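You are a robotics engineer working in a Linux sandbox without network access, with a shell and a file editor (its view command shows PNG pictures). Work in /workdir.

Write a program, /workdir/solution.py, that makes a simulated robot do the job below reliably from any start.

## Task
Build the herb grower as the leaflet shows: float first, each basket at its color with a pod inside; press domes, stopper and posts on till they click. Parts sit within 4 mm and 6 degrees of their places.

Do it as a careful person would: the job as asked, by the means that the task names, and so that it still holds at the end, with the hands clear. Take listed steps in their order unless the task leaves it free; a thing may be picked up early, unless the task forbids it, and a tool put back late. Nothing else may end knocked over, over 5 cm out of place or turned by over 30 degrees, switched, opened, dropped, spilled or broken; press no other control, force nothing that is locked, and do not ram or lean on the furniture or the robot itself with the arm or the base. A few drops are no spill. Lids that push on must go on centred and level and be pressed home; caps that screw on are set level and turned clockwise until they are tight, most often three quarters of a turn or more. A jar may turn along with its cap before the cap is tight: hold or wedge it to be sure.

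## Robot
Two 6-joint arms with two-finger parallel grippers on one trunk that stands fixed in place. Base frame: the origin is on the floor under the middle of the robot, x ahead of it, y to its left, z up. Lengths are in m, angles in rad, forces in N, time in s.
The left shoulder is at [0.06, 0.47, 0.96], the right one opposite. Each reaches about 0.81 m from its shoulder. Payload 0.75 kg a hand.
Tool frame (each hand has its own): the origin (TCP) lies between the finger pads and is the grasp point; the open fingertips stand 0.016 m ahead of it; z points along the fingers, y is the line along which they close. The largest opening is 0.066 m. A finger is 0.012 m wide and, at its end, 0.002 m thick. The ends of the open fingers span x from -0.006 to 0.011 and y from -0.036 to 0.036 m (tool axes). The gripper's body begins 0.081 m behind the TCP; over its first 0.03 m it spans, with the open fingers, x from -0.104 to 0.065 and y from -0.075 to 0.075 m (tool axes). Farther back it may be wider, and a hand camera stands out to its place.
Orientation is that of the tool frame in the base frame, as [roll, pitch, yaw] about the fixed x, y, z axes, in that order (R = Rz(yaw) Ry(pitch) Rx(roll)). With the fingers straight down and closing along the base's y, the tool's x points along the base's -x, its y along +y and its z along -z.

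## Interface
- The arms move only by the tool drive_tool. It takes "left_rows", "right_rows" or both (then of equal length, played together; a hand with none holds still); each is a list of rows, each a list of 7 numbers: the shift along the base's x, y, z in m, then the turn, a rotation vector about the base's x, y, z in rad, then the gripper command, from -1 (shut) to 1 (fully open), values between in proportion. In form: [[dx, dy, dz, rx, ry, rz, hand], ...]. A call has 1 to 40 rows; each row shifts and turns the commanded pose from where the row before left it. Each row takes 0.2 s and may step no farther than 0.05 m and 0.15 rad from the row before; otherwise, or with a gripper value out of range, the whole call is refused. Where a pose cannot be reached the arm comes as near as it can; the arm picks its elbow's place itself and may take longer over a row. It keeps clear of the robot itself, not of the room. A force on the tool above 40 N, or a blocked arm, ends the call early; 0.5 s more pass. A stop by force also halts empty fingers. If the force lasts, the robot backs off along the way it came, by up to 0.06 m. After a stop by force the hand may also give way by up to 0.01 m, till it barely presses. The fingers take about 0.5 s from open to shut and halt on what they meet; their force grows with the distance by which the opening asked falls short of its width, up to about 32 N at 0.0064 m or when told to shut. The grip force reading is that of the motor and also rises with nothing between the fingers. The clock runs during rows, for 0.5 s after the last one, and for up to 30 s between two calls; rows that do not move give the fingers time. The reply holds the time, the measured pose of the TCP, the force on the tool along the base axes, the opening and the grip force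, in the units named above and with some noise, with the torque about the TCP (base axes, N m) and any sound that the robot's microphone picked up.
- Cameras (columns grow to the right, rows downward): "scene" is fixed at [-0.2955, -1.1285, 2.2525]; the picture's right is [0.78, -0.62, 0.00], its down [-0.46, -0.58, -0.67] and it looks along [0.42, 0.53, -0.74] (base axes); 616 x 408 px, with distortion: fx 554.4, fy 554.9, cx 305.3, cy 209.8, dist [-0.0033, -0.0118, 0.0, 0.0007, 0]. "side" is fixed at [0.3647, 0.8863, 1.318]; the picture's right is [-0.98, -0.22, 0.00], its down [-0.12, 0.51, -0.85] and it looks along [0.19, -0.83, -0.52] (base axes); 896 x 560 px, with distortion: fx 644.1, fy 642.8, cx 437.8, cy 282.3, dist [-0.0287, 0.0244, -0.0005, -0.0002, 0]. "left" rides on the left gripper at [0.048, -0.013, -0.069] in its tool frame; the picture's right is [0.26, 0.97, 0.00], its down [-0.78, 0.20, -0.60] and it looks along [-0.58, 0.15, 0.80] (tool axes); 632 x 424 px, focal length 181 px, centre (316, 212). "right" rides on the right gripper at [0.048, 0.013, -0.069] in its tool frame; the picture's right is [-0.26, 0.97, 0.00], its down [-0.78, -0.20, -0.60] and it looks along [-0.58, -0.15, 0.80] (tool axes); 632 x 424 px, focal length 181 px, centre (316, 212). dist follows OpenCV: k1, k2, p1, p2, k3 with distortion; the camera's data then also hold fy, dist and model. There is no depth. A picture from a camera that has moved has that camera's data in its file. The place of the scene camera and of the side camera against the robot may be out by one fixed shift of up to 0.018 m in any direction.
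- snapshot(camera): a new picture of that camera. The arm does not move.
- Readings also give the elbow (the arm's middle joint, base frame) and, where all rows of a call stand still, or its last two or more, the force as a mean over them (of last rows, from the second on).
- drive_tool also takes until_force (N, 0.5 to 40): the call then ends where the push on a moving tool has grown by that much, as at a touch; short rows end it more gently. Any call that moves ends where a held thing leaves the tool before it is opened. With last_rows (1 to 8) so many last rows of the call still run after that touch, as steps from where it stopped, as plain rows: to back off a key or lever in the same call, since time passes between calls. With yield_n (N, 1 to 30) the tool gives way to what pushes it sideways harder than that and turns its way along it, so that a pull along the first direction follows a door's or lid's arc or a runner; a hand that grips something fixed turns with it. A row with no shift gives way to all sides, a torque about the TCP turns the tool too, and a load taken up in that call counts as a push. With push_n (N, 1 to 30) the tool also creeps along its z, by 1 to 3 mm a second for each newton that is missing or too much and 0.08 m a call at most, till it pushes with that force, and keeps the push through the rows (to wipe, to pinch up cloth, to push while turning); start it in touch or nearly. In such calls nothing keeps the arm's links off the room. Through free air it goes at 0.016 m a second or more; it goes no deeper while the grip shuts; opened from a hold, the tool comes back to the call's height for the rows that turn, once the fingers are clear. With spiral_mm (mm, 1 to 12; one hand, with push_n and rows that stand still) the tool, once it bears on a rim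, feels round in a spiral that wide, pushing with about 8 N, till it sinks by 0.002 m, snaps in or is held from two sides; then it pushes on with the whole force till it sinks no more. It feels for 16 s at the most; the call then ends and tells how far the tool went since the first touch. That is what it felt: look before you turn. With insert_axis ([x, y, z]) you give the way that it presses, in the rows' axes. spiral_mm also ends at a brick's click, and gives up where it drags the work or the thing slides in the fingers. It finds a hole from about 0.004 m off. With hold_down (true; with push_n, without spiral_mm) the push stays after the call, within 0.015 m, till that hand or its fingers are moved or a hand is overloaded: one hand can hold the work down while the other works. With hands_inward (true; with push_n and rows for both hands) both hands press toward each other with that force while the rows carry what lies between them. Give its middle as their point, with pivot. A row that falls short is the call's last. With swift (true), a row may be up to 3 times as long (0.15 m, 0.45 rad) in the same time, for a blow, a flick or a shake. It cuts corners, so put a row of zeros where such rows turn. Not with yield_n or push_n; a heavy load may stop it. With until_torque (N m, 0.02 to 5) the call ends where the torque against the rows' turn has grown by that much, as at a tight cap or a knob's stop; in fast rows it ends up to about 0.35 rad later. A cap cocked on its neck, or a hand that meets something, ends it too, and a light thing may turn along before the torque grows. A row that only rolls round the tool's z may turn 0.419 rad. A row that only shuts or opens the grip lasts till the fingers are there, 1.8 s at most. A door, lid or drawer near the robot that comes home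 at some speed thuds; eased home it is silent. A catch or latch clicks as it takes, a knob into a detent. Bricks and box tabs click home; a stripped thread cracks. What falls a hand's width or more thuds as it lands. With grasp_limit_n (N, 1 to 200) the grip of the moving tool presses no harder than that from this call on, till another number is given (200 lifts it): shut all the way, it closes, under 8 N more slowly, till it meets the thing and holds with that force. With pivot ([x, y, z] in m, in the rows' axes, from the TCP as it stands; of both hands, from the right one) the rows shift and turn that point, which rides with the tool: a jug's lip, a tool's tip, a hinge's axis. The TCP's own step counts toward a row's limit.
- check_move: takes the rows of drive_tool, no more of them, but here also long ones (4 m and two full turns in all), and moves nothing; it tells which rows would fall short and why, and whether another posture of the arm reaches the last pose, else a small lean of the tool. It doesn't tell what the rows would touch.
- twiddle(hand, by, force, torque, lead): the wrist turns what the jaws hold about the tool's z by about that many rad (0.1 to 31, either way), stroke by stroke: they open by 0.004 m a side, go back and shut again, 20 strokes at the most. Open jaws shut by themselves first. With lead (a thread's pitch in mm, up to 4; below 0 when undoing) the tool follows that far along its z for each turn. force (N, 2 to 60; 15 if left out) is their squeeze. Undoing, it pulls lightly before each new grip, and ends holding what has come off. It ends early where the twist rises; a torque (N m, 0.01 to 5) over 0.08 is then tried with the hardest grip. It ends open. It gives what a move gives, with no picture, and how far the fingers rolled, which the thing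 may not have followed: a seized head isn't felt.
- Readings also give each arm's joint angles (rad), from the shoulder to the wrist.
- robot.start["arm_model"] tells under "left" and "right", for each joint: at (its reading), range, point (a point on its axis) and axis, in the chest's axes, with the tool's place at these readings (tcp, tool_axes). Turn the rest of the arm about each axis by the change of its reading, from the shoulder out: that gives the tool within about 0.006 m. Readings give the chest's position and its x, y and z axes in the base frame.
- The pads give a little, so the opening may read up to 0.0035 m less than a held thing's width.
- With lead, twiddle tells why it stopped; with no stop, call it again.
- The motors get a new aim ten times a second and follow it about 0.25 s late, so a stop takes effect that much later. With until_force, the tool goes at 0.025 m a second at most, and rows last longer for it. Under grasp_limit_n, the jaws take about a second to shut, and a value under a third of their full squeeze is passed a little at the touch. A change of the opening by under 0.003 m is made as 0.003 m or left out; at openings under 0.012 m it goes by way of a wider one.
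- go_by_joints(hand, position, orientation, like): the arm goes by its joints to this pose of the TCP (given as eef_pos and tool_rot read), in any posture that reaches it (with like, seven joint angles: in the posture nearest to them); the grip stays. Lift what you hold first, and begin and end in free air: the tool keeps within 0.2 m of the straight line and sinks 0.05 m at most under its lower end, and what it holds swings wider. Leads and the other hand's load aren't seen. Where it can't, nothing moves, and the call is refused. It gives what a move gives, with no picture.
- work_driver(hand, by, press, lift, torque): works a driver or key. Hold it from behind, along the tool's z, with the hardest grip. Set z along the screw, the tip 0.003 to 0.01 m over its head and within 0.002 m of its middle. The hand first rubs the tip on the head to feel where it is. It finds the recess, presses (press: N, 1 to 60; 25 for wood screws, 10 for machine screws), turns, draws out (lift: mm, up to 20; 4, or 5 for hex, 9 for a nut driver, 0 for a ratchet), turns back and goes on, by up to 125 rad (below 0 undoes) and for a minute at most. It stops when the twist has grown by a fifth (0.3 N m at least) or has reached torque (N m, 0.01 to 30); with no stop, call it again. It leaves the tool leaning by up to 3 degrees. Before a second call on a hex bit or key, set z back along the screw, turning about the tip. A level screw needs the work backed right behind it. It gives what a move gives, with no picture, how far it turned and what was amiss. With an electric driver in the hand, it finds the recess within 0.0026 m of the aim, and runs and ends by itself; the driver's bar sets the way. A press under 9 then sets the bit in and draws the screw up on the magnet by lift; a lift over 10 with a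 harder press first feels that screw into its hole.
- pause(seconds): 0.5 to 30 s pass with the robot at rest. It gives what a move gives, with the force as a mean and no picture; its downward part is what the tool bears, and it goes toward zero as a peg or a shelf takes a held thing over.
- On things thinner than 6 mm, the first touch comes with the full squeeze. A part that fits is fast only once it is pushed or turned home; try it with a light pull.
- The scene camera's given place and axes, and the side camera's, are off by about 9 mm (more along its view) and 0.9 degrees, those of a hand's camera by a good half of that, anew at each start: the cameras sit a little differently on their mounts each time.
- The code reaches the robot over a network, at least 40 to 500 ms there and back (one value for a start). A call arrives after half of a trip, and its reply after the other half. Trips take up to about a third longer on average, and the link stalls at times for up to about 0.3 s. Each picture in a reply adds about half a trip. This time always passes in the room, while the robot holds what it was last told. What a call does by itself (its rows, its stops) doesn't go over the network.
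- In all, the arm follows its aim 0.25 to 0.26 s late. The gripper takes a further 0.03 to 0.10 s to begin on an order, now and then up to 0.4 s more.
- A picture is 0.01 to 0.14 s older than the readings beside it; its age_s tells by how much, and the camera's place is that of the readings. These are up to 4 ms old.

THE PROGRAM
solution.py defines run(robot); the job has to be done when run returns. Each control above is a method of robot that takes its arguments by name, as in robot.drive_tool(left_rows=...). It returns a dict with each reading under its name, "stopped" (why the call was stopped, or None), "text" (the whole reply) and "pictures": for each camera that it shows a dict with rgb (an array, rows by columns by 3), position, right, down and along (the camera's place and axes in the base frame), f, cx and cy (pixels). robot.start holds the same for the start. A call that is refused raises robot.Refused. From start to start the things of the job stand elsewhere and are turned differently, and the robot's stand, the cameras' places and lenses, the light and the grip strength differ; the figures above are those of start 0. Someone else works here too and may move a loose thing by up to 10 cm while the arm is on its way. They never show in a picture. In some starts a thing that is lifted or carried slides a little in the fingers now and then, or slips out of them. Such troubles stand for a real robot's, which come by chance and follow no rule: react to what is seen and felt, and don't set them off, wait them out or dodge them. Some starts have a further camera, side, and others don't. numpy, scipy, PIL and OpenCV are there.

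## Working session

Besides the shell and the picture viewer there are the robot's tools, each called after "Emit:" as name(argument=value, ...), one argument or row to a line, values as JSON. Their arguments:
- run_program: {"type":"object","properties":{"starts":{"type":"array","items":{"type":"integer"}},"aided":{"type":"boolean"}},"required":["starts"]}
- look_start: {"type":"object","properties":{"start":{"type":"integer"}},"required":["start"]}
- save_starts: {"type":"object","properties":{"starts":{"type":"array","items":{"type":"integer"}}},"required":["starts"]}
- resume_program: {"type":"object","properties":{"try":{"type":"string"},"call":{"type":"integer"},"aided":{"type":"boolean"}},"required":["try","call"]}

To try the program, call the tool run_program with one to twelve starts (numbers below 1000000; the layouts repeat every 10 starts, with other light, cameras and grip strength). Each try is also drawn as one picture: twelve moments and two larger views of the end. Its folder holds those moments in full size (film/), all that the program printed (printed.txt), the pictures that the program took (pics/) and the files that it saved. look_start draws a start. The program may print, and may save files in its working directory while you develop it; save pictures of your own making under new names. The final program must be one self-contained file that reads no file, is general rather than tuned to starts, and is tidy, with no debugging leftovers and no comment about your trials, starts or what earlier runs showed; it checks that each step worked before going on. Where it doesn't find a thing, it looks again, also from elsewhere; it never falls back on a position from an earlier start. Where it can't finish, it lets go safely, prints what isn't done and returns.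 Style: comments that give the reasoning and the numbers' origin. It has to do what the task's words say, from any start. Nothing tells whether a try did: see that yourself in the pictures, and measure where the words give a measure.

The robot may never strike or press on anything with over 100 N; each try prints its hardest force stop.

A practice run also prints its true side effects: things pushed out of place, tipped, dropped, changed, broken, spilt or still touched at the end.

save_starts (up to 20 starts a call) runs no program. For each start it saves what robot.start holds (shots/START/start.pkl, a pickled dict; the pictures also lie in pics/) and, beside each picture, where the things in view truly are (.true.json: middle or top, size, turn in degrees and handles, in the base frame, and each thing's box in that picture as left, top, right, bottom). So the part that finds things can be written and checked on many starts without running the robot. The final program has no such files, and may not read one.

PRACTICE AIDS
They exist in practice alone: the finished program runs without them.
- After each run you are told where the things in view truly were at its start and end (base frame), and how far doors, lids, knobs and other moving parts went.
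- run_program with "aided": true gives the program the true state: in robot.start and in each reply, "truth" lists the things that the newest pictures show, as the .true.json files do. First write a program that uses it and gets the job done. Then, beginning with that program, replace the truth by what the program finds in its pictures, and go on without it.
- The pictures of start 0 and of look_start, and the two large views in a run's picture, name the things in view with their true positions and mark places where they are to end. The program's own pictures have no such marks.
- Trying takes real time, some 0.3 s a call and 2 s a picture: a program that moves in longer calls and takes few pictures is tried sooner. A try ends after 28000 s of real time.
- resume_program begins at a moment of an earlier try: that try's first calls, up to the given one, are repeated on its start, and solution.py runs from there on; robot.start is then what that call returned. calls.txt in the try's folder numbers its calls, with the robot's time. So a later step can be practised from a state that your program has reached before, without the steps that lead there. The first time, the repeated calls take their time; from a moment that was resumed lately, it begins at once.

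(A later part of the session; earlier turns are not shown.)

```bash
cd /workdir; ls -la . src dev runs; wc -l src/* dev/*
```

```text
.:
total 92
drwxr-xr-x 10 agent agent  4096 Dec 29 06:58 .
drwxr-xr-x 22 root  root   4096 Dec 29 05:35 ..
drwxr-xr-x  2 agent agent  4096 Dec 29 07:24 dev
drwxr-xr-x  2 agent agent  4096 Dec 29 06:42 exp
-rw-r--r--  1 agent agent  3664 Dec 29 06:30 kinfit.py
drwxr-xr-x  2 agent agent  4096 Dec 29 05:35 pics
drwxr-xr-x 10 agent agent  4096 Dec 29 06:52 runs
-rw-r--r--  1 agent agent  1913 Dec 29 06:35 servofit.py
-rw-r--r--  1 agent agent  4958 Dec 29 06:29 sfm.py
drwxr-xr-x 22 agent agent  4096 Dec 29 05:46 shots
-rw-r--r--  1 agent agent 16989 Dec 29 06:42 solution.py
drwxr-xr-x  2 agent agent  4096 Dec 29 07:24 src
drwxr-xr-x  3 agent agent  4096 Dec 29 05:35 start0
-rw-r--r--  1 agent agent   658 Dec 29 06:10 tab.py
-rw-r--r--  1 agent agent  2175 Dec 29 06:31 track.py
-rw-r--r--  1 agent agent  1676 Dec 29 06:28 util.py
drwxr-xr-x  2 agent agent  4096 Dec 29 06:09 v

dev:
total 152
drwxr-xr-x  2 agent agent  4096 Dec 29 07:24 .
drwxr-xr-x 10 agent agent  4096 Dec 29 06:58 ..
-rw-r--r--  1 agent agent  1063 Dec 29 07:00 cal1.py
-rw-r--r--  1 agent agent  1048 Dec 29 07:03 core.py
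-rw-r--r--  1 agent agent  2152 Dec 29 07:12 dims.json
-rw-r--r--  1 agent agent  7265 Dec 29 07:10 dims.py
-rw-r--r--  1 agent agent  2165 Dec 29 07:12 dims_out.json
-rw-r--r--  1 agent agent 66106 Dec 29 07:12 dims_poses.pkl
-rw-r--r--  1 agent agent   378 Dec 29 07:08 f1.py
-rw-r--r--  1 agent agent  1899 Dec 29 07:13 kin2.py
-rw-r--r--  1 agent agent   551 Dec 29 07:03 mkset.py
-rw-r--r--  1 agent agent  1757 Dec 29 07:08 per.py
-rw-r--r--  1 agent agent   299 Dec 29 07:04 r1.py
-rw-r--r--  1 agent agent   293 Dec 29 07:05 r2.py
-rw-r--r--  1 agent agent   593 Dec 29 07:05 r3.py
-rw-r--r--  1 agent agent  1181 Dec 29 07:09 r4.py
-rw-r--r--  1 agent agent   968 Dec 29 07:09 r5.py
-rw-r--r--  1 agent agent  1634 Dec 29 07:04 rect.py
-rw-r--r--  1 agent agent  3622 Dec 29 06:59 servo2.py
-rw-r--r--  1 agent agent   909 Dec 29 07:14 servo3.py
-rw-r--r--  1 agent agent  1114 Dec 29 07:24 sv.py

runs:
total 40
drwxr-xr-x 10 agent agent 4096 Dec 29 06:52 .
drwxr-xr-x 10 agent agent 4096 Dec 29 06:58 ..
drwxr-xr-x  4 agent agent 4096 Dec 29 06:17 002_start0
drwxr-xr-x  4 agent agent 4096 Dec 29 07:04 003_start0
drwxr-xr-x  4 agent agent 4096 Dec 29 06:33 004_start0
drwxr-xr-x  4 agent agent 4096 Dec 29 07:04 005_start0
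drwxr-xr-x  4 agent agent 4096 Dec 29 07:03 006_start0
drwxr-xr-x  4 agent agent 4096 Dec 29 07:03 006_start1
drwxr-xr-x  4 agent agent 4096 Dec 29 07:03 006_start2
drwxr-xr-x  4 agent agent 4096 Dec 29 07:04 006_start8

src:
total 72
drwxr-xr-x  2 agent agent  4096 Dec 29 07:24 .
drwxr-xr-x 10 agent agent  4096 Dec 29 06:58 ..
-rw-r--r--  1 agent agent  2914 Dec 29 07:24 a_head.py
-rw-r--r--  1 agent agent 12363 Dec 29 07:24 b_arm.py
-rw-r--r--  1 agent agent  2313 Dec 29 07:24 c_parts.py
-rw-r--r--  1 agent agent  6854 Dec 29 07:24 c_shape.py
-rw-r--r--  1 agent agent  5253 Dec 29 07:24 c_view.py
-rw-r--r--  1 agent agent  5558 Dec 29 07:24 d_calib.py
-rw-r--r--  1 agent agent   656 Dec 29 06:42 dev_log.py
-rw-r--r--  1 agent agent  2560 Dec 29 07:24 e_fit.py
-rw-r--r--  1 agent agent  6285 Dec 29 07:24 f_room.py
   103 src/a_head.py
   232 src/b_arm.py
    32 src/c_parts.py
   143 src/c_shape.py
    91 src/c_view.py
    98 src/d_calib.py
    12 src/dev_log.py
    43 src/e_fit.py
   112 src/f_room.py
    19 dev/cal1.py
    24 dev/core.py
     0 dev/dims.json
    88 dev/dims.py
     0 dev/dims_out.json
   101 dev/dims_poses.pkl
     6 dev/f1.py
    24 dev/kin2.py
    10 dev/mkset.py
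    26 dev/per.py
     4 dev/r1.py
     4 dev/r2.py
    11 dev/r3.py
    16 dev/r4.py
    16 dev/r5.py
    28 dev/rect.py
    58 dev/servo2.py
    11 dev/servo3.py
    12 dev/sv.py
  1324 total
```

```bash
cd /workdir; cat src/a_head.py src/b_arm.py
```

```text
"""Builds the herb grower: float, deck, baskets, pods, domes, stopper, posts and lamp bar.

Lengths are in metres and angles in radians; a pose is a 4 x 4 matrix in the base frame.
"""
import itertools

import cv2
import numpy as np
from scipy.sparse import coo_matrix
from scipy.sparse.csgraph import connected_components
from scipy.spatial import cKDTree
from scipy.spatial.transform import Rotation

MM = 1e-3
DEG = np.pi / 180
UP = np.array([0.0, 0.0, 1.0])


class Trouble(Exception):
    """A step that did not work; the caller looks again and tries once more."""


# ---------------------------------------------------------------- geometry

def turn(axis, angle):
    """Rotation matrices about axis 0, 1 or 2, for an angle or an array of angles."""
    angle = np.asarray(angle, float)
    i, j = (axis + 1) % 3, (axis + 2) % 3
    R = np.zeros(angle.shape + (3, 3))
    R[..., axis, axis] = 1
    R[..., i, i] = R[..., j, j] = np.cos(angle)
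    R[..., j, i] = np.sin(angle)
    R[..., i, j] = -R[..., j, i]
    return R


def pose(position=(0, 0, 0), R=np.eye(3)):
    position, R = np.asarray(position, float), np.asarray(R, float)
    T = np.zeros(np.broadcast_shapes(position.shape[:-1], R.shape[:-2]) + (4, 4))
    T[..., :3, :3], T[..., :3, 3], T[..., 3, 3] = R, position, 1
    return T


def inverse(T):
    R = np.swapaxes(T[..., :3, :3], -1, -2)
    return pose(-(R @ T[..., :3, 3:])[..., 0], R)


def carry(T, points):
    """Points of a frame (n x 3) in the axes that its pose, or each of its poses, is given in."""
    return np.asarray(points, float) @ np.swapaxes(T[..., :3, :3], -1, -2) + T[..., None, :3, 3]


def place(T, point):
    return T[..., :3, :3] @ np.asarray(point, float) + T[..., :3, 3]


def shifted(T, shift):
    return pose(T[..., :3, 3] + shift, T[..., :3, :3])


def spin(vector):
    return Rotation.from_rotvec(vector).as_matrix()


def spin_of(R):
    return Rotation.from_matrix(R).as_rotvec()


def nudged(T, step):
    """The pose shifted by step[:3] and turned about its own origin by step[3:]."""
    return pose(T[..., :3, 3] + step[..., :3], spin(step[..., 3:]) @ T[..., :3, :3])


def gap(A, B):
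    """The step that takes pose A to pose B."""
    R = B[..., :3, :3] @ np.swapaxes(A[..., :3, :3], -1, -2)
    return np.concatenate([B[..., :3, 3] - A[..., :3, 3], spin_of(R)], -1)


def norm(v):
    return np.linalg.norm(v, axis=-1)


def unit(v):
    return v / np.maximum(norm(v), 1e-12)[..., None]


def heading_of(T):
    return np.arctan2(T[1, 0], T[0, 0])


def lean_of(T):
    """Angle between a frame's z and the vertical."""
    return np.arccos(np.clip(T[2, 2], -1, 1))


def tool_axes(heading, tilt):
    """Fingers down, closing level, with the camera looking toward the heading. A positive tilt
    swings the fingers forward, which lowers the camera and lengthens the reach."""
    return turn(2, heading) @ turn(1, np.pi - np.asarray(tilt))




# ---------------------------------------------------------------- the arms

# Link lengths as in robot.start["arm_model"]: upper arm (with its sideways kink), forearm, hand.
UPPER_ARM = np.array([0.0595, 0.0, 0.300])
FOREARM, HAND = 0.300, 0.1997
# The model's joint ranges less a margin. The elbow stays bent and the wrist kinked, because a
# straight one turns a millimetre of command into a large swing of the joints.
JOINT_RANGE = np.array([[-2.0, 2.0], [-1.7, 1.17], [0.50, 2.9], [-1.5, 1.5], [0.25, 2.12], [-2.97, 2.97]])
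# The joints are position servos with dry friction. Their stiffness is in N m/rad; the rest is from
# moving them to and fro in free air: the lead (rad) by which a command must run ahead before a joint
# follows, and how that lead and the joint's sag grow with each N m of the arm's own weight.
STIFFNESS = np.array([43.0, 200.0, 230.0, 10.4, 37.0, 10.4])
LEAD = np.array([2.6, 4.3, 7.7, 2.2, 2.8, 3.0]) * 1e-3
LEAD_PER_TORQUE = np.array([0, 1.25, 0, 0, 0, 0]) * 1e-3
SAG_PER_TORQUE = np.array([0, 2.6, 2.0, 7.0, 5.0, 0]) * 1e-3
FULL_OPENING = 0.066


class Arm:
    """One arm. All poses and joint angles that pass in and out of this class are the true ones,
    that is the readings corrected by the calibration."""

    def __init__(self, robot, name):
        self.robot, self.name = robot, name
        self.side = s = 1 if name == "left" else -1
        self.stated_shoulder = np.add(robot.start["arm_model"][name]["point"][1], robot.start["chest position"])
        self.stated_mount = pose([0.04775, -0.01266 * s, -0.06938], Rotation.from_matrix(np.transpose(
            [[0.2561 * s, 0.9666, 0], [-0.7761, 0.2056 * s, -0.5962], [-0.5763, 0.1528 * s, 0.8028]])).as_matrix())
        # What the calibration finds, and how large it may be by the robot's description: six joint
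        # offsets, the shift and turn of the camera on the hand, the shift of the shoulder.
        self.errors = np.zeros(15)
        self.doubt = np.diag([0.015] * 3 + [0.04, 0.03, 0.07] + [7 * MM] * 3 + [0.5 * DEG] * 3 + [2.5 * MM] * 3)
        self.camera_shifts = []
        self.grip = 1.0
        self.held, self.hold = None, None       # the thing in the hand, and its pose in the tool frame
        self.take_reading(robot.start)
        self.lose_command()

    # -- kinematics

    @property
    def shoulder(self):
        return self.stated_shoulder + self.errors[12:]

    def links(self, q):
        """Tool pose, and a point on and the direction of each joint's axis."""
        q = np.asarray(q, float)
        s = -self.side              # the left arm is the right one's mirror image
        waist = turn(2, s * q[..., 0])
        upper = waist @ turn(1, q[..., 1])
        fore = upper @ turn(1, q[..., 2])
        rolled = fore @ turn(2, s * q[..., 3])
        hand = rolled @ turn(1, q[..., 4]) @ turn(2, s * q[..., 5])
        elbow = self.shoulder + upper @ UPPER_ARM
        wrist = elbow + FOREARM * fore[..., 2]
        shoulder = np.broadcast_to(self.shoulder, wrist.shape)
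        points = np.stack([shoulder, shoulder, elbow, wrist, wrist, wrist], -2)
        axes = np.stack([s * waist[..., 2], waist[..., 1], waist[..., 1],
                         s * fore[..., 2], rolled[..., 1], s * hand[..., 2]], -2)
        return pose(wrist + HAND * hand[..., 2], hand), points, axes

    def fk(self, q):
        return self.links(q)[0]

    def ik(self, T):
        """Joint angles for tool poses, elbow up; beyond reach the elbow comes out straight."""
        s = -self.side
        wrist = T[..., :3, 3] - HAND * T[..., :3, 2] - self.shoulder
        upper, kink = norm(UPPER_ARM), np.arctan2(UPPER_ARM[0], UPPER_ARM[2])
        bend = np.arccos(np.clip(((wrist ** 2).sum(-1) - upper ** 2 - FOREARM ** 2) / (2 * upper * FOREARM), -1, 1))
        azimuth = np.arctan2(wrist[..., 1], wrist[..., 0])
        lift = (np.arctan2(norm(wrist[..., :2]), wrist[..., 2])
                - np.arctan2(FOREARM * np.sin(bend), upper + FOREARM * np.cos(bend)))
        M = np.swapaxes(turn(2, azimuth) @ turn(1, lift + bend), -1, -2) @ T[..., :3, :3]
        return np.stack([s * azimuth, lift - kink, bend + kink, s * np.arctan2(M[..., 1, 2], M[..., 0, 2]),
                         np.arccos(np.clip(M[..., 2, 2], -1, 1)), s * np.arctan2(M[..., 2, 1], -M[..., 2, 0])], -1)

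    def slack(self, q):
        """How far joint angles stay inside their ranges; below 0 they are out of reach."""
        read = q - self.errors[:6]
        return np.minimum(read - JOINT_RANGE[:, 0], JOINT_RANGE[:, 1] - read).min(-1)

    def camera_at(self, read, errors):
        """The hand camera's pose at these joint readings if the arm had these errors."""
        T = self.fk(read + errors[..., :6]) @ nudged(self.stated_mount, errors[..., 6:12])
        return shifted(T, errors[..., 12:] - self.errors[12:])

    def give(self, q, force, at=(0, 0, 0)):
        """How far the joints yield to a force on a point of the tool frame."""
        T, points, axes = self.links(q)
        return (np.cross(place(T, at)[..., None, :] - points, force) * axes).sum(-1) / STIFFNESS

    def rest(self, q):
        """How far beyond its command each joint comes to rest, and by how much more or less through friction."""
        T, points, axes = self.links(q)
        elbow, wrist = points[..., 2, :], points[..., 3, :]
        torque = 0
        for joint, middle, weight in ((1, (self.shoulder + elbow) / 2, 7.8), (2, (elbow + wrist) / 2, 7.8),
                                      (5, place(T, [0, 0, -0.11]), 8.8)):
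            moment = (np.cross(middle[..., None, :] - points, -weight * UP) * axes).sum(-1)
            torque = torque + moment * (np.arange(6) <= joint)
        load = self.give(q, -self.held.shape.weight * UP) if self.held else 0
        return SAG_PER_TORQUE * torque + load, LEAD + LEAD_PER_TORQUE * np.abs(torque)

    # -- readings

    def take_reading(self, reply):
        self.reply = reply
        # The position reading is finer than the joints', the joints' turn finer than the angles'.
        joints = np.delete(reply[self.name + "_joint angles"], 2)
        self.read = self.ik(pose(reply[self.name + "_eef_pos"] + self.errors[12:], self.fk(joints)[:3, :3]))
        self.opening = reply[self.name + "_grip_width"]
        if self.held:
            self.held.pose = self.tool @ self.hold

    @property
    def q(self):
        return self.read + self.errors[:6]

    @property
    def tool(self):
        return self.fk(self.q)

    @property
    def tcp(self):
        return self.tool[:3, 3]

    def look(self):
        picture = self.robot.snapshot(camera=self.name)["pictures"][self.name]
        axes = Rotation.from_matrix(np.transpose([picture["right"], picture["down"], picture["along"]])).as_matrix()
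        stated = pose(picture["position"], axes) @ inverse(self.stated_mount)
        # The camera's stated place is the freshest reading there is, but for a fixed shift.
        self.camera_shifts.append(stated[:3, 3] - self.reply[self.name + "_eef_pos"])
        return View(self, picture, self.ik(shifted(stated, self.errors[12:] - np.median(self.camera_shifts, 0))))

    # -- commands

    def lose_command(self):
        """Rows count from the robot's last command, which it does not tell. At first and after a
        stop it is only known to be near the tool; the next moves show where."""
        self.command = self.read - self.rest(self.read)[0]
        self.command_variance = 20.0            # in units of one move's own scatter, squared
        self.drag = np.zeros(6)                 # which way each joint was last pulled, -1 to 1

    def send(self, commands, **options):
        """Plays joint commands, one a row. Returns the text of what ended the call early, if anything."""
        poses = [self.fk(self.command)]
        for T in self.fk(commands):
            last = poses[-1]
            step = gap(last, T)
            pieces = int(max(norm(step[:3]) / 0.048, norm(step[3:]) / 0.145)) + 1
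            poses += [nudged(last, step * k / pieces) for k in range(1, pieces + 1)]
        poses = np.array(poses)
        rows = np.c_[gap(poses[:-1], poses[1:]), np.full(len(poses) - 1, self.grip)]
        self.command, self.heard = commands[-1], ""
        for part in np.array_split(rows, (len(rows) + 39) // 40):
            reply = self.robot.drive_tool(**{self.name + "_rows": part.tolist()}, **options)
            self.take_reading(reply)
            self.heard += reply["text"]
            if reply["stopped"] or "out of reach" in reply["text"]:
                self.lose_command()
                return reply["stopped"] or "out of reach"
        return None

    def paced(self, start, path, pace):
        """A path cut into rows of pace metres, easing in and out."""
        path = np.vstack([start, path])
        steps = gap(self.fk(path[:-1]), self.fk(path[1:]))
        length = np.r_[0, np.cumsum(np.maximum(norm(steps[:, :3]), 0.33 * norm(steps[:, 3:])) + 1e-9)]
        marks = [0.0]
        while marks[-1] < length[-1]:
            done = marks[-1]
            marks.append(done + min(pace, 5 * MM + 1.2 * done, 2 * MM + 0.55 * (length[-1] - done)))
        return np.transpose([np.interp(marks[1:], length, angles) for angles in path.T])

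    def follow(self, *paths, pace=0.03, free=True, push=0):
        """Runs along paths of joint angles, each joint's command leading by its friction. In free air
        the place where the arm comes to rest corrects the idea of where the command lies. push adds
        to the last commands, to press."""
        rows = self.q[None]
        for path in paths:
            rows = np.vstack([rows, self.paced(rows[-1], path, pace)])
        rows = rows - self.errors[:6]
        # A joint turns round only for more than 1 mrad, which is about the noise of its reading.
        drags, turning = [], rows[0]
        for row in rows[1:]:
            moved = (np.abs(row - turning) > 1e-3) | ((row - turning) * self.drag > 0) & (np.abs(self.drag) == 1)
            self.drag = np.where(moved, np.sign(row - turning), self.drag)
            turning = np.where(moved, row, turning)
            drags.append(self.drag)
        sag, lead = self.rest(rows[1:])
        commands = rows[1:] - sag + lead * np.array(drags) + push * np.linspace(0, 1, len(rows))[1:, None]
        start = self.read
        stop = self.send(np.vstack([commands, commands[-1]]))
        if free and not stop:
            # Only a joint that did move tells where its command is; one that stuck only bounds it.
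            miss = self.read - rows[-1]
            slid = ((self.read - start) * self.drag > 1.5e-3) | (miss * self.drag < 0)
            beyond = miss - np.clip(miss, lead[-1] * (self.drag - 1), lead[-1] * (self.drag + 1))
            gain = self.command_variance / (self.command_variance + 1)
            self.command = self.command + gain * np.where(slid, miss, beyond)
            self.command_variance = gain + 0.04
        return stop

    def line(self, target, start=None):
        """Joint angles along the straight way to a tool pose."""
        start = self.tool if start is None else start
        step = gap(start, target)
        count = int(max(norm(step[:3]) / 0.005, norm(step[3:]) / 0.03)) + 1
        return self.ik(nudged(start, step * np.linspace(0, 1, count + 1)[1:, None]))

    def swing(self, q, start=None):
        """Joint angles along the way that turns each joint evenly."""
        start = self.q if start is None else start
        return np.linspace(start, q, int(np.abs(q - start).max() / 0.025) + 2)[1:]

    def settle(self, target, within=1.0 * MM, tries=3):
        """Corrects the last millimetres to a pose in free air. Each move scatters by 0.7 mm."""
        for _ in range(tries):
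            miss = gap(self.tool, target)
            if norm(miss[:2]) < within and abs(miss[2]) < 2 * within and norm(miss[3:]) < 12 * within:
                break
            self.follow(self.line(target), pace=0.008)

    def set_opening(self, width, force=None):
        """Moves the fingers, with the joints' commands eased to where friction holds the arm still."""
        self.grip = float(np.clip(2 * width / FULL_OPENING - 1, -1, 1))
        self.drag = np.zeros(6)
        still = self.read - self.rest(self.read)[0]
        return self.send(np.tile(still, (4, 1)), **({"grasp_limit_n": force} if force else {}))
```

```bash
cd /workdir; cat src/c_shape.py src/c_parts.py
```

```text
# ---------------------------------------------------------------- shapes (given in mm)

def rounded(length, width, corner, x=0, y=0):
    """Outline of a rectangle with round corners."""
    angle = (np.linspace(0, 90, 7) + 90 * np.arange(4)[:, None]) * DEG
    middles = np.array([[1, 1], [-1, 1], [-1, -1], [1, -1]]) * (np.array([length, width]) / 2 - corner) + [x, y]
    return (middles[:, None] + corner * np.stack([np.cos(angle), np.sin(angle)], -1)).reshape(-1, 2)


def circle(diameter, x=0, y=0):
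    return rounded(diameter, diameter, diameter / 2, x, y)


def ring(outer, inner, foot, top):
    """Profile of a tube, from its diameters and heights."""
    return [(inner / 2, foot), (outer / 2, foot), (outer / 2, top), (inner / 2, top)]


def along_outline(outline, count=None):
    """Evenly spaced points on a closed outline, and its direction at each."""
    closed = np.vstack([outline, outline[:1]]).astype(float)
    length = np.r_[0, np.cumsum(norm(np.diff(closed, axis=0)) + 1e-9)]
    count = count or int(length[-1] / np.clip(length[-1] / 36, 2, 8))
    marks = (np.arange(count) + 0.5) * length[-1] / count
    side = np.searchsorted(length, marks) - 1
    return np.transpose([np.interp(marks, length, c) for c in closed.T]), unit(np.diff(closed, axis=0))[side]


def lines_at(outline, height):
    """An outline as sharp edges: rows of a point (m) and the edge's direction there."""
    points, directions = along_outline(outline)
    return np.c_[points * MM, np.full(len(points), height * MM), directions, np.zeros(len(points))]


class Section:
    """Signed distances (m, below 0 inside) to a plane figure: an outline with holes."""

    def __init__(self, outlines):
        corners = np.vstack(outlines)
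        self.cell = 0.25 if np.ptp(corners, axis=0).min() < 60 else 0.5
        self.low = corners.min(0) - 20
        self.size = ((corners.max(0) + 20 - self.low) / self.cell).astype(int)
        inside = np.zeros(self.size[::-1], np.uint8)
        cv2.fillPoly(inside, [np.int32(np.round((o - self.low) / self.cell)) for o in outlines], 1)
        self.table = self.cell * (cv2.distanceTransform(1 - inside, cv2.DIST_L2, 5) + 0.5 * inside
                                  - cv2.distanceTransform(inside, cv2.DIST_L2, 5))

    def __call__(self, u, v):
        u, v = (u / MM - self.low[0]) / self.cell + 0.5, (v / MM - self.low[1]) / self.cell + 0.5
        i, j = np.clip(u, 0, self.size[0] - 1), np.clip(v, 0, self.size[1] - 1)
        beyond = np.hypot(u - i, v - j)
        return MM * (self.table[j.astype(int), i.astype(int)] + 0.7 * self.cell * beyond)


class Turned:
    """A profile of (radius, height), listed outward and up, turned about an upright axis."""

    def __init__(self, profile, x=0, y=0):
        profile = np.array(profile, float)
        self.axis = np.array([x, y, 0]) * MM
        self.section = Section([np.where(profile[:, :1] == 0, profile - [15, 0], profile)])
        sides = unit(np.roll(profile, -1, 0) - profile)
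        sharp = ((sides * np.roll(sides, 1, 0)).sum(1) < 0.85) & (profile[:, 0] > 0)
        self.lines = np.vstack([lines_at(circle(2 * r, x, y), z) for r, z in profile[sharp]])
        points, directions = along_outline(profile, 60)
        self.walls = np.c_[points * MM, directions][(directions[:, 1] > 0.2) & (points[:, 0] > 0)]
        self.box = np.array([[-1, -1, 0], [1, 1, 0]]) * profile[:, 0].max() + [x, y, 0]
        self.box[:, 2] = profile[:, 1].min(), profile[:, 1].max()

    def distance(self, p):
        return self.section(np.hypot(p[..., 0] - self.axis[0], p[..., 1] - self.axis[1]), p[..., 2])

    def limbs(self, eye):
        """Where sight lines from the eye graze the round wall."""
        r, z, outward, upward = self.walls.T
        x, y, height = eye - self.axis
        cosine = (r + outward / upward * (height - z)) / max(np.hypot(x, y), 1e-6)
        rows = []
        for side in (1, -1):
            angle = np.arctan2(y, x) + side * np.arccos(np.clip(cosine, -1, 1))
            c, s = np.cos(angle), np.sin(angle)
            points = np.c_[r * c, r * s, z] + self.axis
            rows.append(np.c_[points, unit(np.cross(np.c_[upward * c, upward * s, -outward], points - eye))])
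        return np.vstack(rows)[np.tile(np.abs(cosine) < 1, 2)]


class Slab:
    """An outline with holes, raised between two heights."""

    def __init__(self, foot, top, *outlines):
        self.foot, self.top, self.section = foot * MM, top * MM, Section(outlines)
        self.lines = np.vstack([lines_at(outline, top) for outline in outlines] + [lines_at(outlines[0], foot)])
        self.box = np.array([[*outlines[0].min(0), foot], [*outlines[0].max(0), top]])

    def distance(self, p):
        flat, high = self.section(p[..., 0], p[..., 1]), np.maximum(p[..., 2] - self.top, self.foot - p[..., 2])
        return np.hypot(np.maximum(flat, 0), np.maximum(high, 0)) + np.minimum(np.maximum(flat, high), 0)

    def limbs(self, eye):
        return np.zeros((0, 6))


class Shape:
    """A part's solids and the lines printed on it. Its origin is the middle of its foot."""

    def __init__(self, *solids, marks=(), hidden=(), clear=False, weight=0.1):
        self.solids, self.clear, self.weight = solids + tuple(hidden), clear, weight
        self.shown = solids
        self.lines = np.vstack([solid.lines for solid in solids] + list(marks))
        corners = np.vstack([solid.box for solid in self.solids]) * MM
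        self.box = np.array([corners.min(0), corners.max(0)])
        self.middle, self.height = self.box.mean(0), self.box[1, 2]
        self.radius = norm(self.box[1] - self.middle)
        # Points all over it, some 8 mm apart, to tell what it would touch.
        points = np.vstack([self.lines[:, :3]] + [solid.limbs(np.array([*eye, 0]))[:, :3]
                                                   for solid in solids for eye in ((1, 0), (0, 1))])
        self.skin = points[np.unique(np.round(points / (8 * MM)), axis=0, return_index=True)[1]]

    def distance(self, points):
        return np.min([solid.distance(points) for solid in self.solids], axis=0)

    def edges(self, eye):
        return np.vstack([self.lines] + [solid.limbs(eye) for solid in self.shown])


class Thing:
    def __init__(self, name, shape, T=None):
        self.name, self.shape, self.pose = name, shape, T

    @property
    def middle(self):
        return place(self.pose, self.shape.middle)

    def distance(self, points, beyond=0.02):
        """Signed distances of points from the thing; for those farther off, just a bound."""
        local = (points - self.pose[:3, 3]) @ self.pose[:3, :3]
        distance = np.maximum(self.shape.box[0] - local, local - self.shape.box[1]).max(-1)
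        near = distance < beyond
        if near.any():
            distance[near] = self.shape.distance(local[near])
        return distance


# The kit and its two trays, as measured in close pictures. Weights are in N.
EAR_X, EAR_TOP, RIM, FLOOR = 141, 38, 64, 5
STEM_HOLE, FILL_HOLE = (103, 22), (103, -22)
BASKET_HOLES = [(x, 8) for x in (-100, -48, 4, 56)]
LABELS = [(x, -34) for x, _ in BASKET_HOLES]
RACK_HOLES = [(x, -92) for x in (-114, -38, 38, 114)]
SOCKETS = [(-50, -105), (50, -105)]
TROUGH = Shape(Slab(0, RIM, rounded(260, 110, 11), rounded(249, 99, 6)),
               Turned(ring(35.5, 30, FLOOR, 38), *STEM_HOLE),
               *[Turned(ring(26, 10, 0, EAR_TOP), x) for x in (-EAR_X, EAR_X)],
               hidden=[Slab(0, FLOOR, rounded(258, 108, 11))])
DECK = Shape(Slab(0, 6, rounded(260, 110, 11), circle(10.5, *STEM_HOLE), circle(23, *FILL_HOLE),
                  *[circle(34, *hole) for hole in BASKET_HOLES]),
             marks=[lines_at(rounded(45.5, 25.5, 0.1, *label), 6) for label in LABELS], weight=1.2)
LAMP = Shape(Slab(0, 12, rounded(310, 40, 11), circle(9.6, -EAR_X), circle(9.6, EAR_X)), weight=1.2)
BASKET = Shape(Turned([(0, 0), (11, 0), (15.3, 42), (21.5, 42), (21.5, 45), (17.4, 45), (17.4, 56.5), (14.3, 56.5),
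                       (13.3, 42), (9, 2), (0, 2)]))
POD = Shape(Turned([(0, 0), (8.5, 0), (12.4, 45), (0, 45)]), marks=[lines_at(circle(6), 45.5)])
DOME = Shape(Turned([(0, 0), (20.1, 0)] + [(20.1 * np.cos(a), 12.5 + 20 * np.sin(a)) for a in np.arange(0, 90, 10) * DEG]
                    + [(0, 32.5)]), clear=True)
FLOAT = Shape(Turned([(0, 0), (13.5, 0), (13.5, 18.5), (3.7, 18.5), (3.7, 82), (0, 82)]))
STOPPER = Shape(Turned([(0, 0), (11.5, 0), (11.5, 7.5), (14.8, 7.5), (14.8, 20), (0, 20)]))
POST = Shape(Turned([(0, 0), (4.8, 0), (4.8, 17), (7.4, 17), (7.4, 157), (4.4, 157), (4.4, 171.5), (2.4, 173.5), (0, 173.5)]),
             weight=0.5)
SMALL_TRAY = Shape(Slab(0, 8, rounded(330, 250, 14)),
                   Slab(50, 54, rounded(310, 52, 0.1, 0, -92), *[circle(34, *hole) for hole in RACK_HOLES]),
                   *[Turned(ring(32, 21, 8, 22), x, -22) for x, _ in RACK_HOLES],
                   hidden=[Slab(8, 50, rounded(6, 52, 0.1, x, -92)) for x in (-152, 152)])
LARGE_TRAY = Shape(Slab(0, 8, rounded(330, 250, 14)), *[Turned(ring(23, 11, 8, 25.5), *socket) for socket in SOCKETS],
                   hidden=[Slab(8, 21, rounded(8, 180, 0.1, x, 20)) for x in (-107, 107)])
```

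```bash
cd /workdir; cat src/c_view.py src/d_calib.py src/e_fit.py
```

```text
# ---------------------------------------------------------------- pictures

# The corners of a finger that outline it for the hand's camera: tool x, y beyond the pad, tool z.
FINGER = np.array([(x, y, 17) for x in (-5.5, 7.5) for y in (-0.7, 3)]
                  + [(-28, -0.7, -40), (29, -0.7, -40), (17, 21, -40), (-28, -0.7, -68), (29, -0.7, -66), (20, 30, -60)]) * MM


class View:
    """A hand camera's picture, with the joint readings that it was taken at."""

    def __init__(self, arm, picture, read):
        self.arm, self.read, self.opening = arm, read, arm.opening
        self.rgb = np.ascontiguousarray(picture["rgb"][..., :3])
        self.f, self.centre = picture["f"], np.array([picture["cx"], picture["cy"]]) - 0.5
        # On a log scale a step counts the same in light and shade. Colour counts double, as the
        # clear domes differ from the tray in little else.
        shade = np.log(self.rgb.astype(np.float32) + 30)
        self.tone = 2 * shade - shade.mean(-1, keepdims=True)
        self.update()

    def update(self):
        self.tool = self.arm.fk(self.read + self.arm.errors[:6])
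        self.camera = self.arm.camera_at(self.read, self.arm.errors)
        self.eye = self.camera[:3, 3]
        self.clear = np.zeros(self.rgb.shape[:2], np.uint8)
        self.clear[2:-2, 2:-2] = 1
        for side in (1, -1):
            corners = (FINGER + [0, self.opening / 2, 0]) * [1, side, 1]
            pixels = np.clip(self.project(carry(self.tool, corners))[0], -2e4, 2e4)
            cv2.fillConvexPoly(self.clear, cv2.convexHull(np.int32(pixels)), 0)

    def project(self, points):
        """Pixels and depths of points."""
        local = (points - self.eye) @ self.camera[:3, :3]
        depth = np.maximum(local[..., 2], 1e-3)
        return self.centre + self.f * local[..., :2] / depth[..., None], depth

    def rays(self, pixels):
        flat = (np.asarray(pixels, float) - self.centre) / self.f
        return unit(np.concatenate([flat, np.ones_like(flat[..., :1])], -1) @ self.camera[:3, :3].T)

    def at(self, image, pixels):
        """An image's nearest values at pixels; those outside it take the border's."""
        column = np.clip(pixels[..., 0] + 0.5, 0, image.shape[1] - 1).astype(int)
        return image[np.clip(pixels[..., 1] + 0.5, 0, image.shape[0] - 1).astype(int), column]

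    def unhidden(self, points, things):
        """Which points no thing stands in front of."""
        steps = np.r_[np.arange(1, 30, 2), np.arange(30, 160, 4)] * MM
        toward = self.eye - points
        walk = points[:, None] + np.minimum(steps, norm(toward)[:, None])[..., None] * unit(toward)[:, None]
        seen = np.ones(len(points), bool)
        for thing in things:
            if not thing.shape.clear and len(points):
                # Most things are nowhere near the sight lines.
                off = norm(np.cross(thing.middle - points, unit(toward)))
                near = seen & (off < thing.shape.radius)
                if near.any():
                    seen[near] = thing.distance(walk[near], 0).min(1) > -0.3 * MM
        return seen

    def edges(self, thing, others):
        """The thing's edges that this picture can show: their points, and the normals of the planes
        through them and the eye."""
        rows = thing.shape.edges(place(inverse(thing.pose), self.eye))
        points = carry(thing.pose, rows[:, :3])
        planes = np.cross(rows[:, 3:] @ thing.pose[:3, :3].T, unit(points - self.eye))
        pixels, depth = self.project(points)
        keep = (self.at(self.clear, pixels) > 0) & (depth > 0.03) & (norm(planes) > 0.2)
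        keep[keep] = self.unhidden(points[keep], [thing] + [other for other in others if other is not thing])
        return points[keep], unit(planes[keep])

    def steps_near(self, points, planes, reach):
        """Looks across each edge for a step in the picture, about reach pixels to either side.
        Returns how far off it is (pixels), how sure it is (0 to 1), and pixels per metre there."""
        pixels, depth = self.project(points)
        across = (planes @ self.camera[:3, :3])[:, :2]
        scale, across = self.f / depth / norm(across), unit(across)
        offsets = np.arange(-int(4 * reach + 4), int(4 * reach + 5)) / 2
        line = pixels[:, None] + offsets[:, None] * across[:, None]
        beside = (across[:, ::-1] * [1, -1])[:, None]
        tone = sum(cv2.remap(self.tone, np.float32(line + k * beside), None, cv2.INTER_LINEAR) for k in (-1, 0, 1)) / 3
        step = norm(tone[:, 3:] - tone[:, :-3]) * (self.at(self.clear, line[:, 3:]) & self.at(self.clear, line[:, :-3]))
        before, here, after, offsets = step[:, :-2], step[:, 1:-1], step[:, 2:], offsets[2:-3] + 0.25
        # Grain makes steps of about 0.03; from 0.1 on a step is surely an edge.
        sure = ((here > before) & (here >= after) & (before > 0) & (after > 0)) * here ** 2 / (here ** 2 + 0.07 ** 2)
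        best = (sure * here ** 0.3 * np.exp(-0.5 * (offsets / reach) ** 2)).argmax(1)
        before, here, after, sure = (a[np.arange(len(best)), best] for a in (before, here, after, sure))
        return offsets[best] + 0.25 * (after - before) / np.maximum(2 * here - before - after, 1e-6) * (sure > 0), sure, scale


# ---------------------------------------------------------------- calibration

def features(view):
    """Rays (camera axes) and descriptors of a picture's corners, leaving out the black fingers."""
    grey = cv2.cvtColor(view.rgb, cv2.COLOR_RGB2GRAY)
    fingers = cv2.morphologyEx((grey < 28).astype(np.uint8), cv2.MORPH_OPEN, np.ones((7, 7)))
    sift = cv2.SIFT_create(1500, contrastThreshold=0.015, enable_precise_upscale=True)
    points, looks = sift.detectAndCompute(grey, 1 - cv2.dilate(fingers, np.ones((15, 15))))
    if len(points) < 20:
        return np.zeros((0, 3)), np.zeros((0, 128))
    flat = (np.array([p.pt for p in points]) - view.centre) / view.f
    return np.c_[flat, np.ones(len(flat))], np.sqrt(looks / looks.sum(1, keepdims=True))


def tracks_of(views):
    """Corners that are seen in several pictures: each sighting's picture, corner number and ray."""
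    found = [features(view) for view in views]
    first = np.cumsum([0] + [len(rays) for rays, _ in found])
    links = []
    for i, j in itertools.combinations(range(len(views)), 2):
        (rays_i, looks_i), (rays_j, looks_j) = found[i], found[j]
        if min(len(rays_i), len(rays_j)) == 0 or views[i].camera[:3, 2] @ views[j].camera[:3, 2] < 0.3:
            continue
        alike = looks_i @ looks_j.T
        second, best = np.sqrt(np.maximum(2 - 2 * np.partition(alike, -2, 1)[:, -2:], 0)).T
        match = alike.argmax(1)
        mine = np.flatnonzero((best < 0.75 * second) & (alike.argmax(0)[match] == np.arange(len(match))))
        if len(mine) >= 12:
            _, agree = cv2.findEssentialMat(rays_i[mine, :2], rays_j[match[mine], :2], np.eye(3),
                                            cv2.USAC_MAGSAC, 0.999, 0.8 / views[i].f)
            if agree is not None and agree.sum() >= 12:
                mine = mine[agree.ravel() > 0]
                links.append(np.c_[first[i] + mine, first[j] + match[mine]])
    if not links:
        raise Trouble("the pictures have nothing in common")
    links = np.vstack(links)
    graph = coo_matrix((np.ones(len(links)), links.T), shape=(first[-1],) * 2)
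    corner = connected_components(graph, directed=False)[1]
    picture = np.repeat(np.arange(len(views)), np.diff(first))
    pictures_each = np.bincount(np.unique(np.c_[corner, picture], axis=0)[:, 0])
    keep = ((pictures_each == np.bincount(corner)) & (pictures_each >= 2))[corner]
    return picture[keep], np.unique(corner[keep], return_inverse=True)[1], np.vstack([r for r, _ in found])[keep]


def calibrate(arms, views):
    """Finds each arm's errors from what the pictures have in common
    (a bundle adjustment). Returns the corners' places and their typical misfit in pixels."""
    picture, corner, rays = tracks_of(views)
    count, f = corner.max() + 1, views[0].f
    reads = np.array([view.read for view in views])

    def cameras(x):
        T = np.zeros((len(views), 4, 4))
        for arm, own in zip(arms, x.reshape(-1, 15)):
            mine = np.array([view.arm is arm for view in views])
            T[mine] = arm.camera_at(reads[mine], arm.errors + arm.doubt @ own)
        return T[picture]

    def summed(values):
        total = np.zeros((count,) + values.shape[1:])
        np.add.at(total, corner, values)
        return total

    def misfit(T, places):
        local = ((places[corner] - T[:, :3, 3])[:, None] @ T[:, :3, :3])[:, 0]
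        return f * (local[:, :2] / np.maximum(local[:, 2:], 0.02) - rays[:, :2]), local[:, 2]

    x, weight = np.zeros(15 * len(arms)), np.ones(len(picture))
    for trust in np.geomspace(10, 0.35, 14):        # pixels; beyond it a sighting counts less and less
        T = cameras(x)
        along = unit((T[:, :3, :3] @ rays[..., None])[..., 0])
        across, depth = np.eye(3) - along[:, :, None] * along[:, None, :], np.ones(len(picture))
        for _ in range(2):                          # where the rays meet, near ones counting more
            A = across * ((weight + 1e-6) / np.maximum(depth, 0.05) ** 2)[:, None, None]
            places = np.linalg.solve(summed(A) + 1e-9 * np.eye(3), summed(A @ T[:, :3, 3:]))[..., 0]
            error, depth = misfit(T, places)
        usable = summed(1.0 * ((depth < 0.06) | (depth > 5)))[corner] == 0
        weight = usable / (1 + (norm(error) / trust) ** 2) ** 2
        w = np.sqrt(weight)[:, None, None] / trust
        by_x = w * np.stack([misfit(cameras(x + d), places)[0] - error for d in 1e-4 * np.eye(len(x))], -1) / 1e-4
        by_place = w * np.stack([misfit(T, places + d)[0] - error for d in 1e-6 * np.eye(3)], -1) / 1e-6
        # The corners' own places are eliminated from the equations (Schur complement).
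        J = np.concatenate([by_x, w * error[..., None]], -1)
        mixed = summed(by_place.transpose(0, 2, 1) @ J)
        own = np.linalg.solve(summed(by_place.transpose(0, 2, 1) @ by_place) + 1e-3 * np.eye(3), mixed)
        H = np.einsum("nai,naj->ij", J, J) - np.einsum("nai,naj->ij", mixed, own)
        x = x - np.linalg.solve(H[:-1, :-1] + np.eye(len(x)), H[:-1, -1] + x)
    # A quarter of the formal certainty is kept, since sightings share their errors.
    left = np.linalg.inv(H[:-1, :-1] / 4 + np.eye(len(x)))
    for k, arm in enumerate(arms):
        own = slice(15 * k, 15 * k + 15)
        arm.errors, arm.doubt = arm.errors + arm.doubt @ x[own], arm.doubt @ np.linalg.cholesky(left[own, own])
    for view in views:
        view.update()
    sure = (summed(1.0 * (weight > 0.2)) >= 3) & (summed(1.0 * (weight < 0.02)) == 0)
    return places[sure], np.median(norm(error[usable]))


# ---------------------------------------------------------------- fitting shapes to pictures

def fit(things, views, spreads, others=(), reaches=(4, 3, 2, 1.5, 1, 1), arms=()):
    """Moves things till their edges lie on the pictures' steps. A thing's spread says how far it may
    be from where it was: a 6 x 6 matrix whose columns are such steps. The calibration of the given
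    arms is refined along with them. Returns each thing's share of edges that were found."""
    starts = [thing.pose for thing in things]
    size = 6 * len(things) + 15 * len(arms)
    x = np.zeros(size)                      # in units of the spreads
    errors = [arm.errors for arm in arms]
    for reach in reaches:
        H, g, found = np.eye(size), x.copy(), np.zeros((len(things), 2))
        for view in views:
            by_camera = np.zeros((6, size))
            if view.arm in arms:
                first = 6 * len(things) + 15 * arms.index(view.arm)
                moved = view.arm.camera_at(view.read, view.arm.errors + 1e-3 * view.arm.doubt.T)
                by_camera[:, first:first + 15] = gap(view.camera, moved).T / 1e-3
            for k, thing in enumerate(things):
                points, planes = view.edges(thing, [*things, *others])
                if len(points) < 5:
                    continue
                off, sure, scale = view.steps_near(points, planes, reach)
                J = -np.c_[planes, np.cross(points - view.eye, planes)] @ by_camera
                J[:, 6 * k:6 * k + 6] = np.c_[planes, np.cross(points - starts[k][:3, 3], planes)] @ spreads[k]
                J *= scale[:, None]
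                # Edge points share their errors: those less than 4 pixels apart count as one, and
                # a picture as a whole is good to about half a millimetre.
                crowd = np.minimum(1, scale * 2.5 * MM / 4)
                weight = crowd * sure / (1 + (off / (0.6 * reach)) ** 2) / (0.5 ** 2 + (0.4 * MM * scale) ** 2)
                H += J.T @ (weight[:, None] * J)
                g -= J.T @ (weight * off)
                found[k] += (crowd * sure * (np.abs(off) < 0.8 + 0.4 * MM * scale)).sum(), crowd.sum()
        x -= np.linalg.solve(H, g)
        for k, thing in enumerate(things):
            thing.pose = nudged(starts[k], spreads[k] @ x[6 * k:6 * k + 6])
        for arm, before, own in zip(arms, errors, x[6 * len(things):].reshape(-1, 15)):
            arm.errors = before + arm.doubt @ own
        for view in views if arms else ():
            view.update()
    return found[:, 0] / (found[:, 1] + 5)
```

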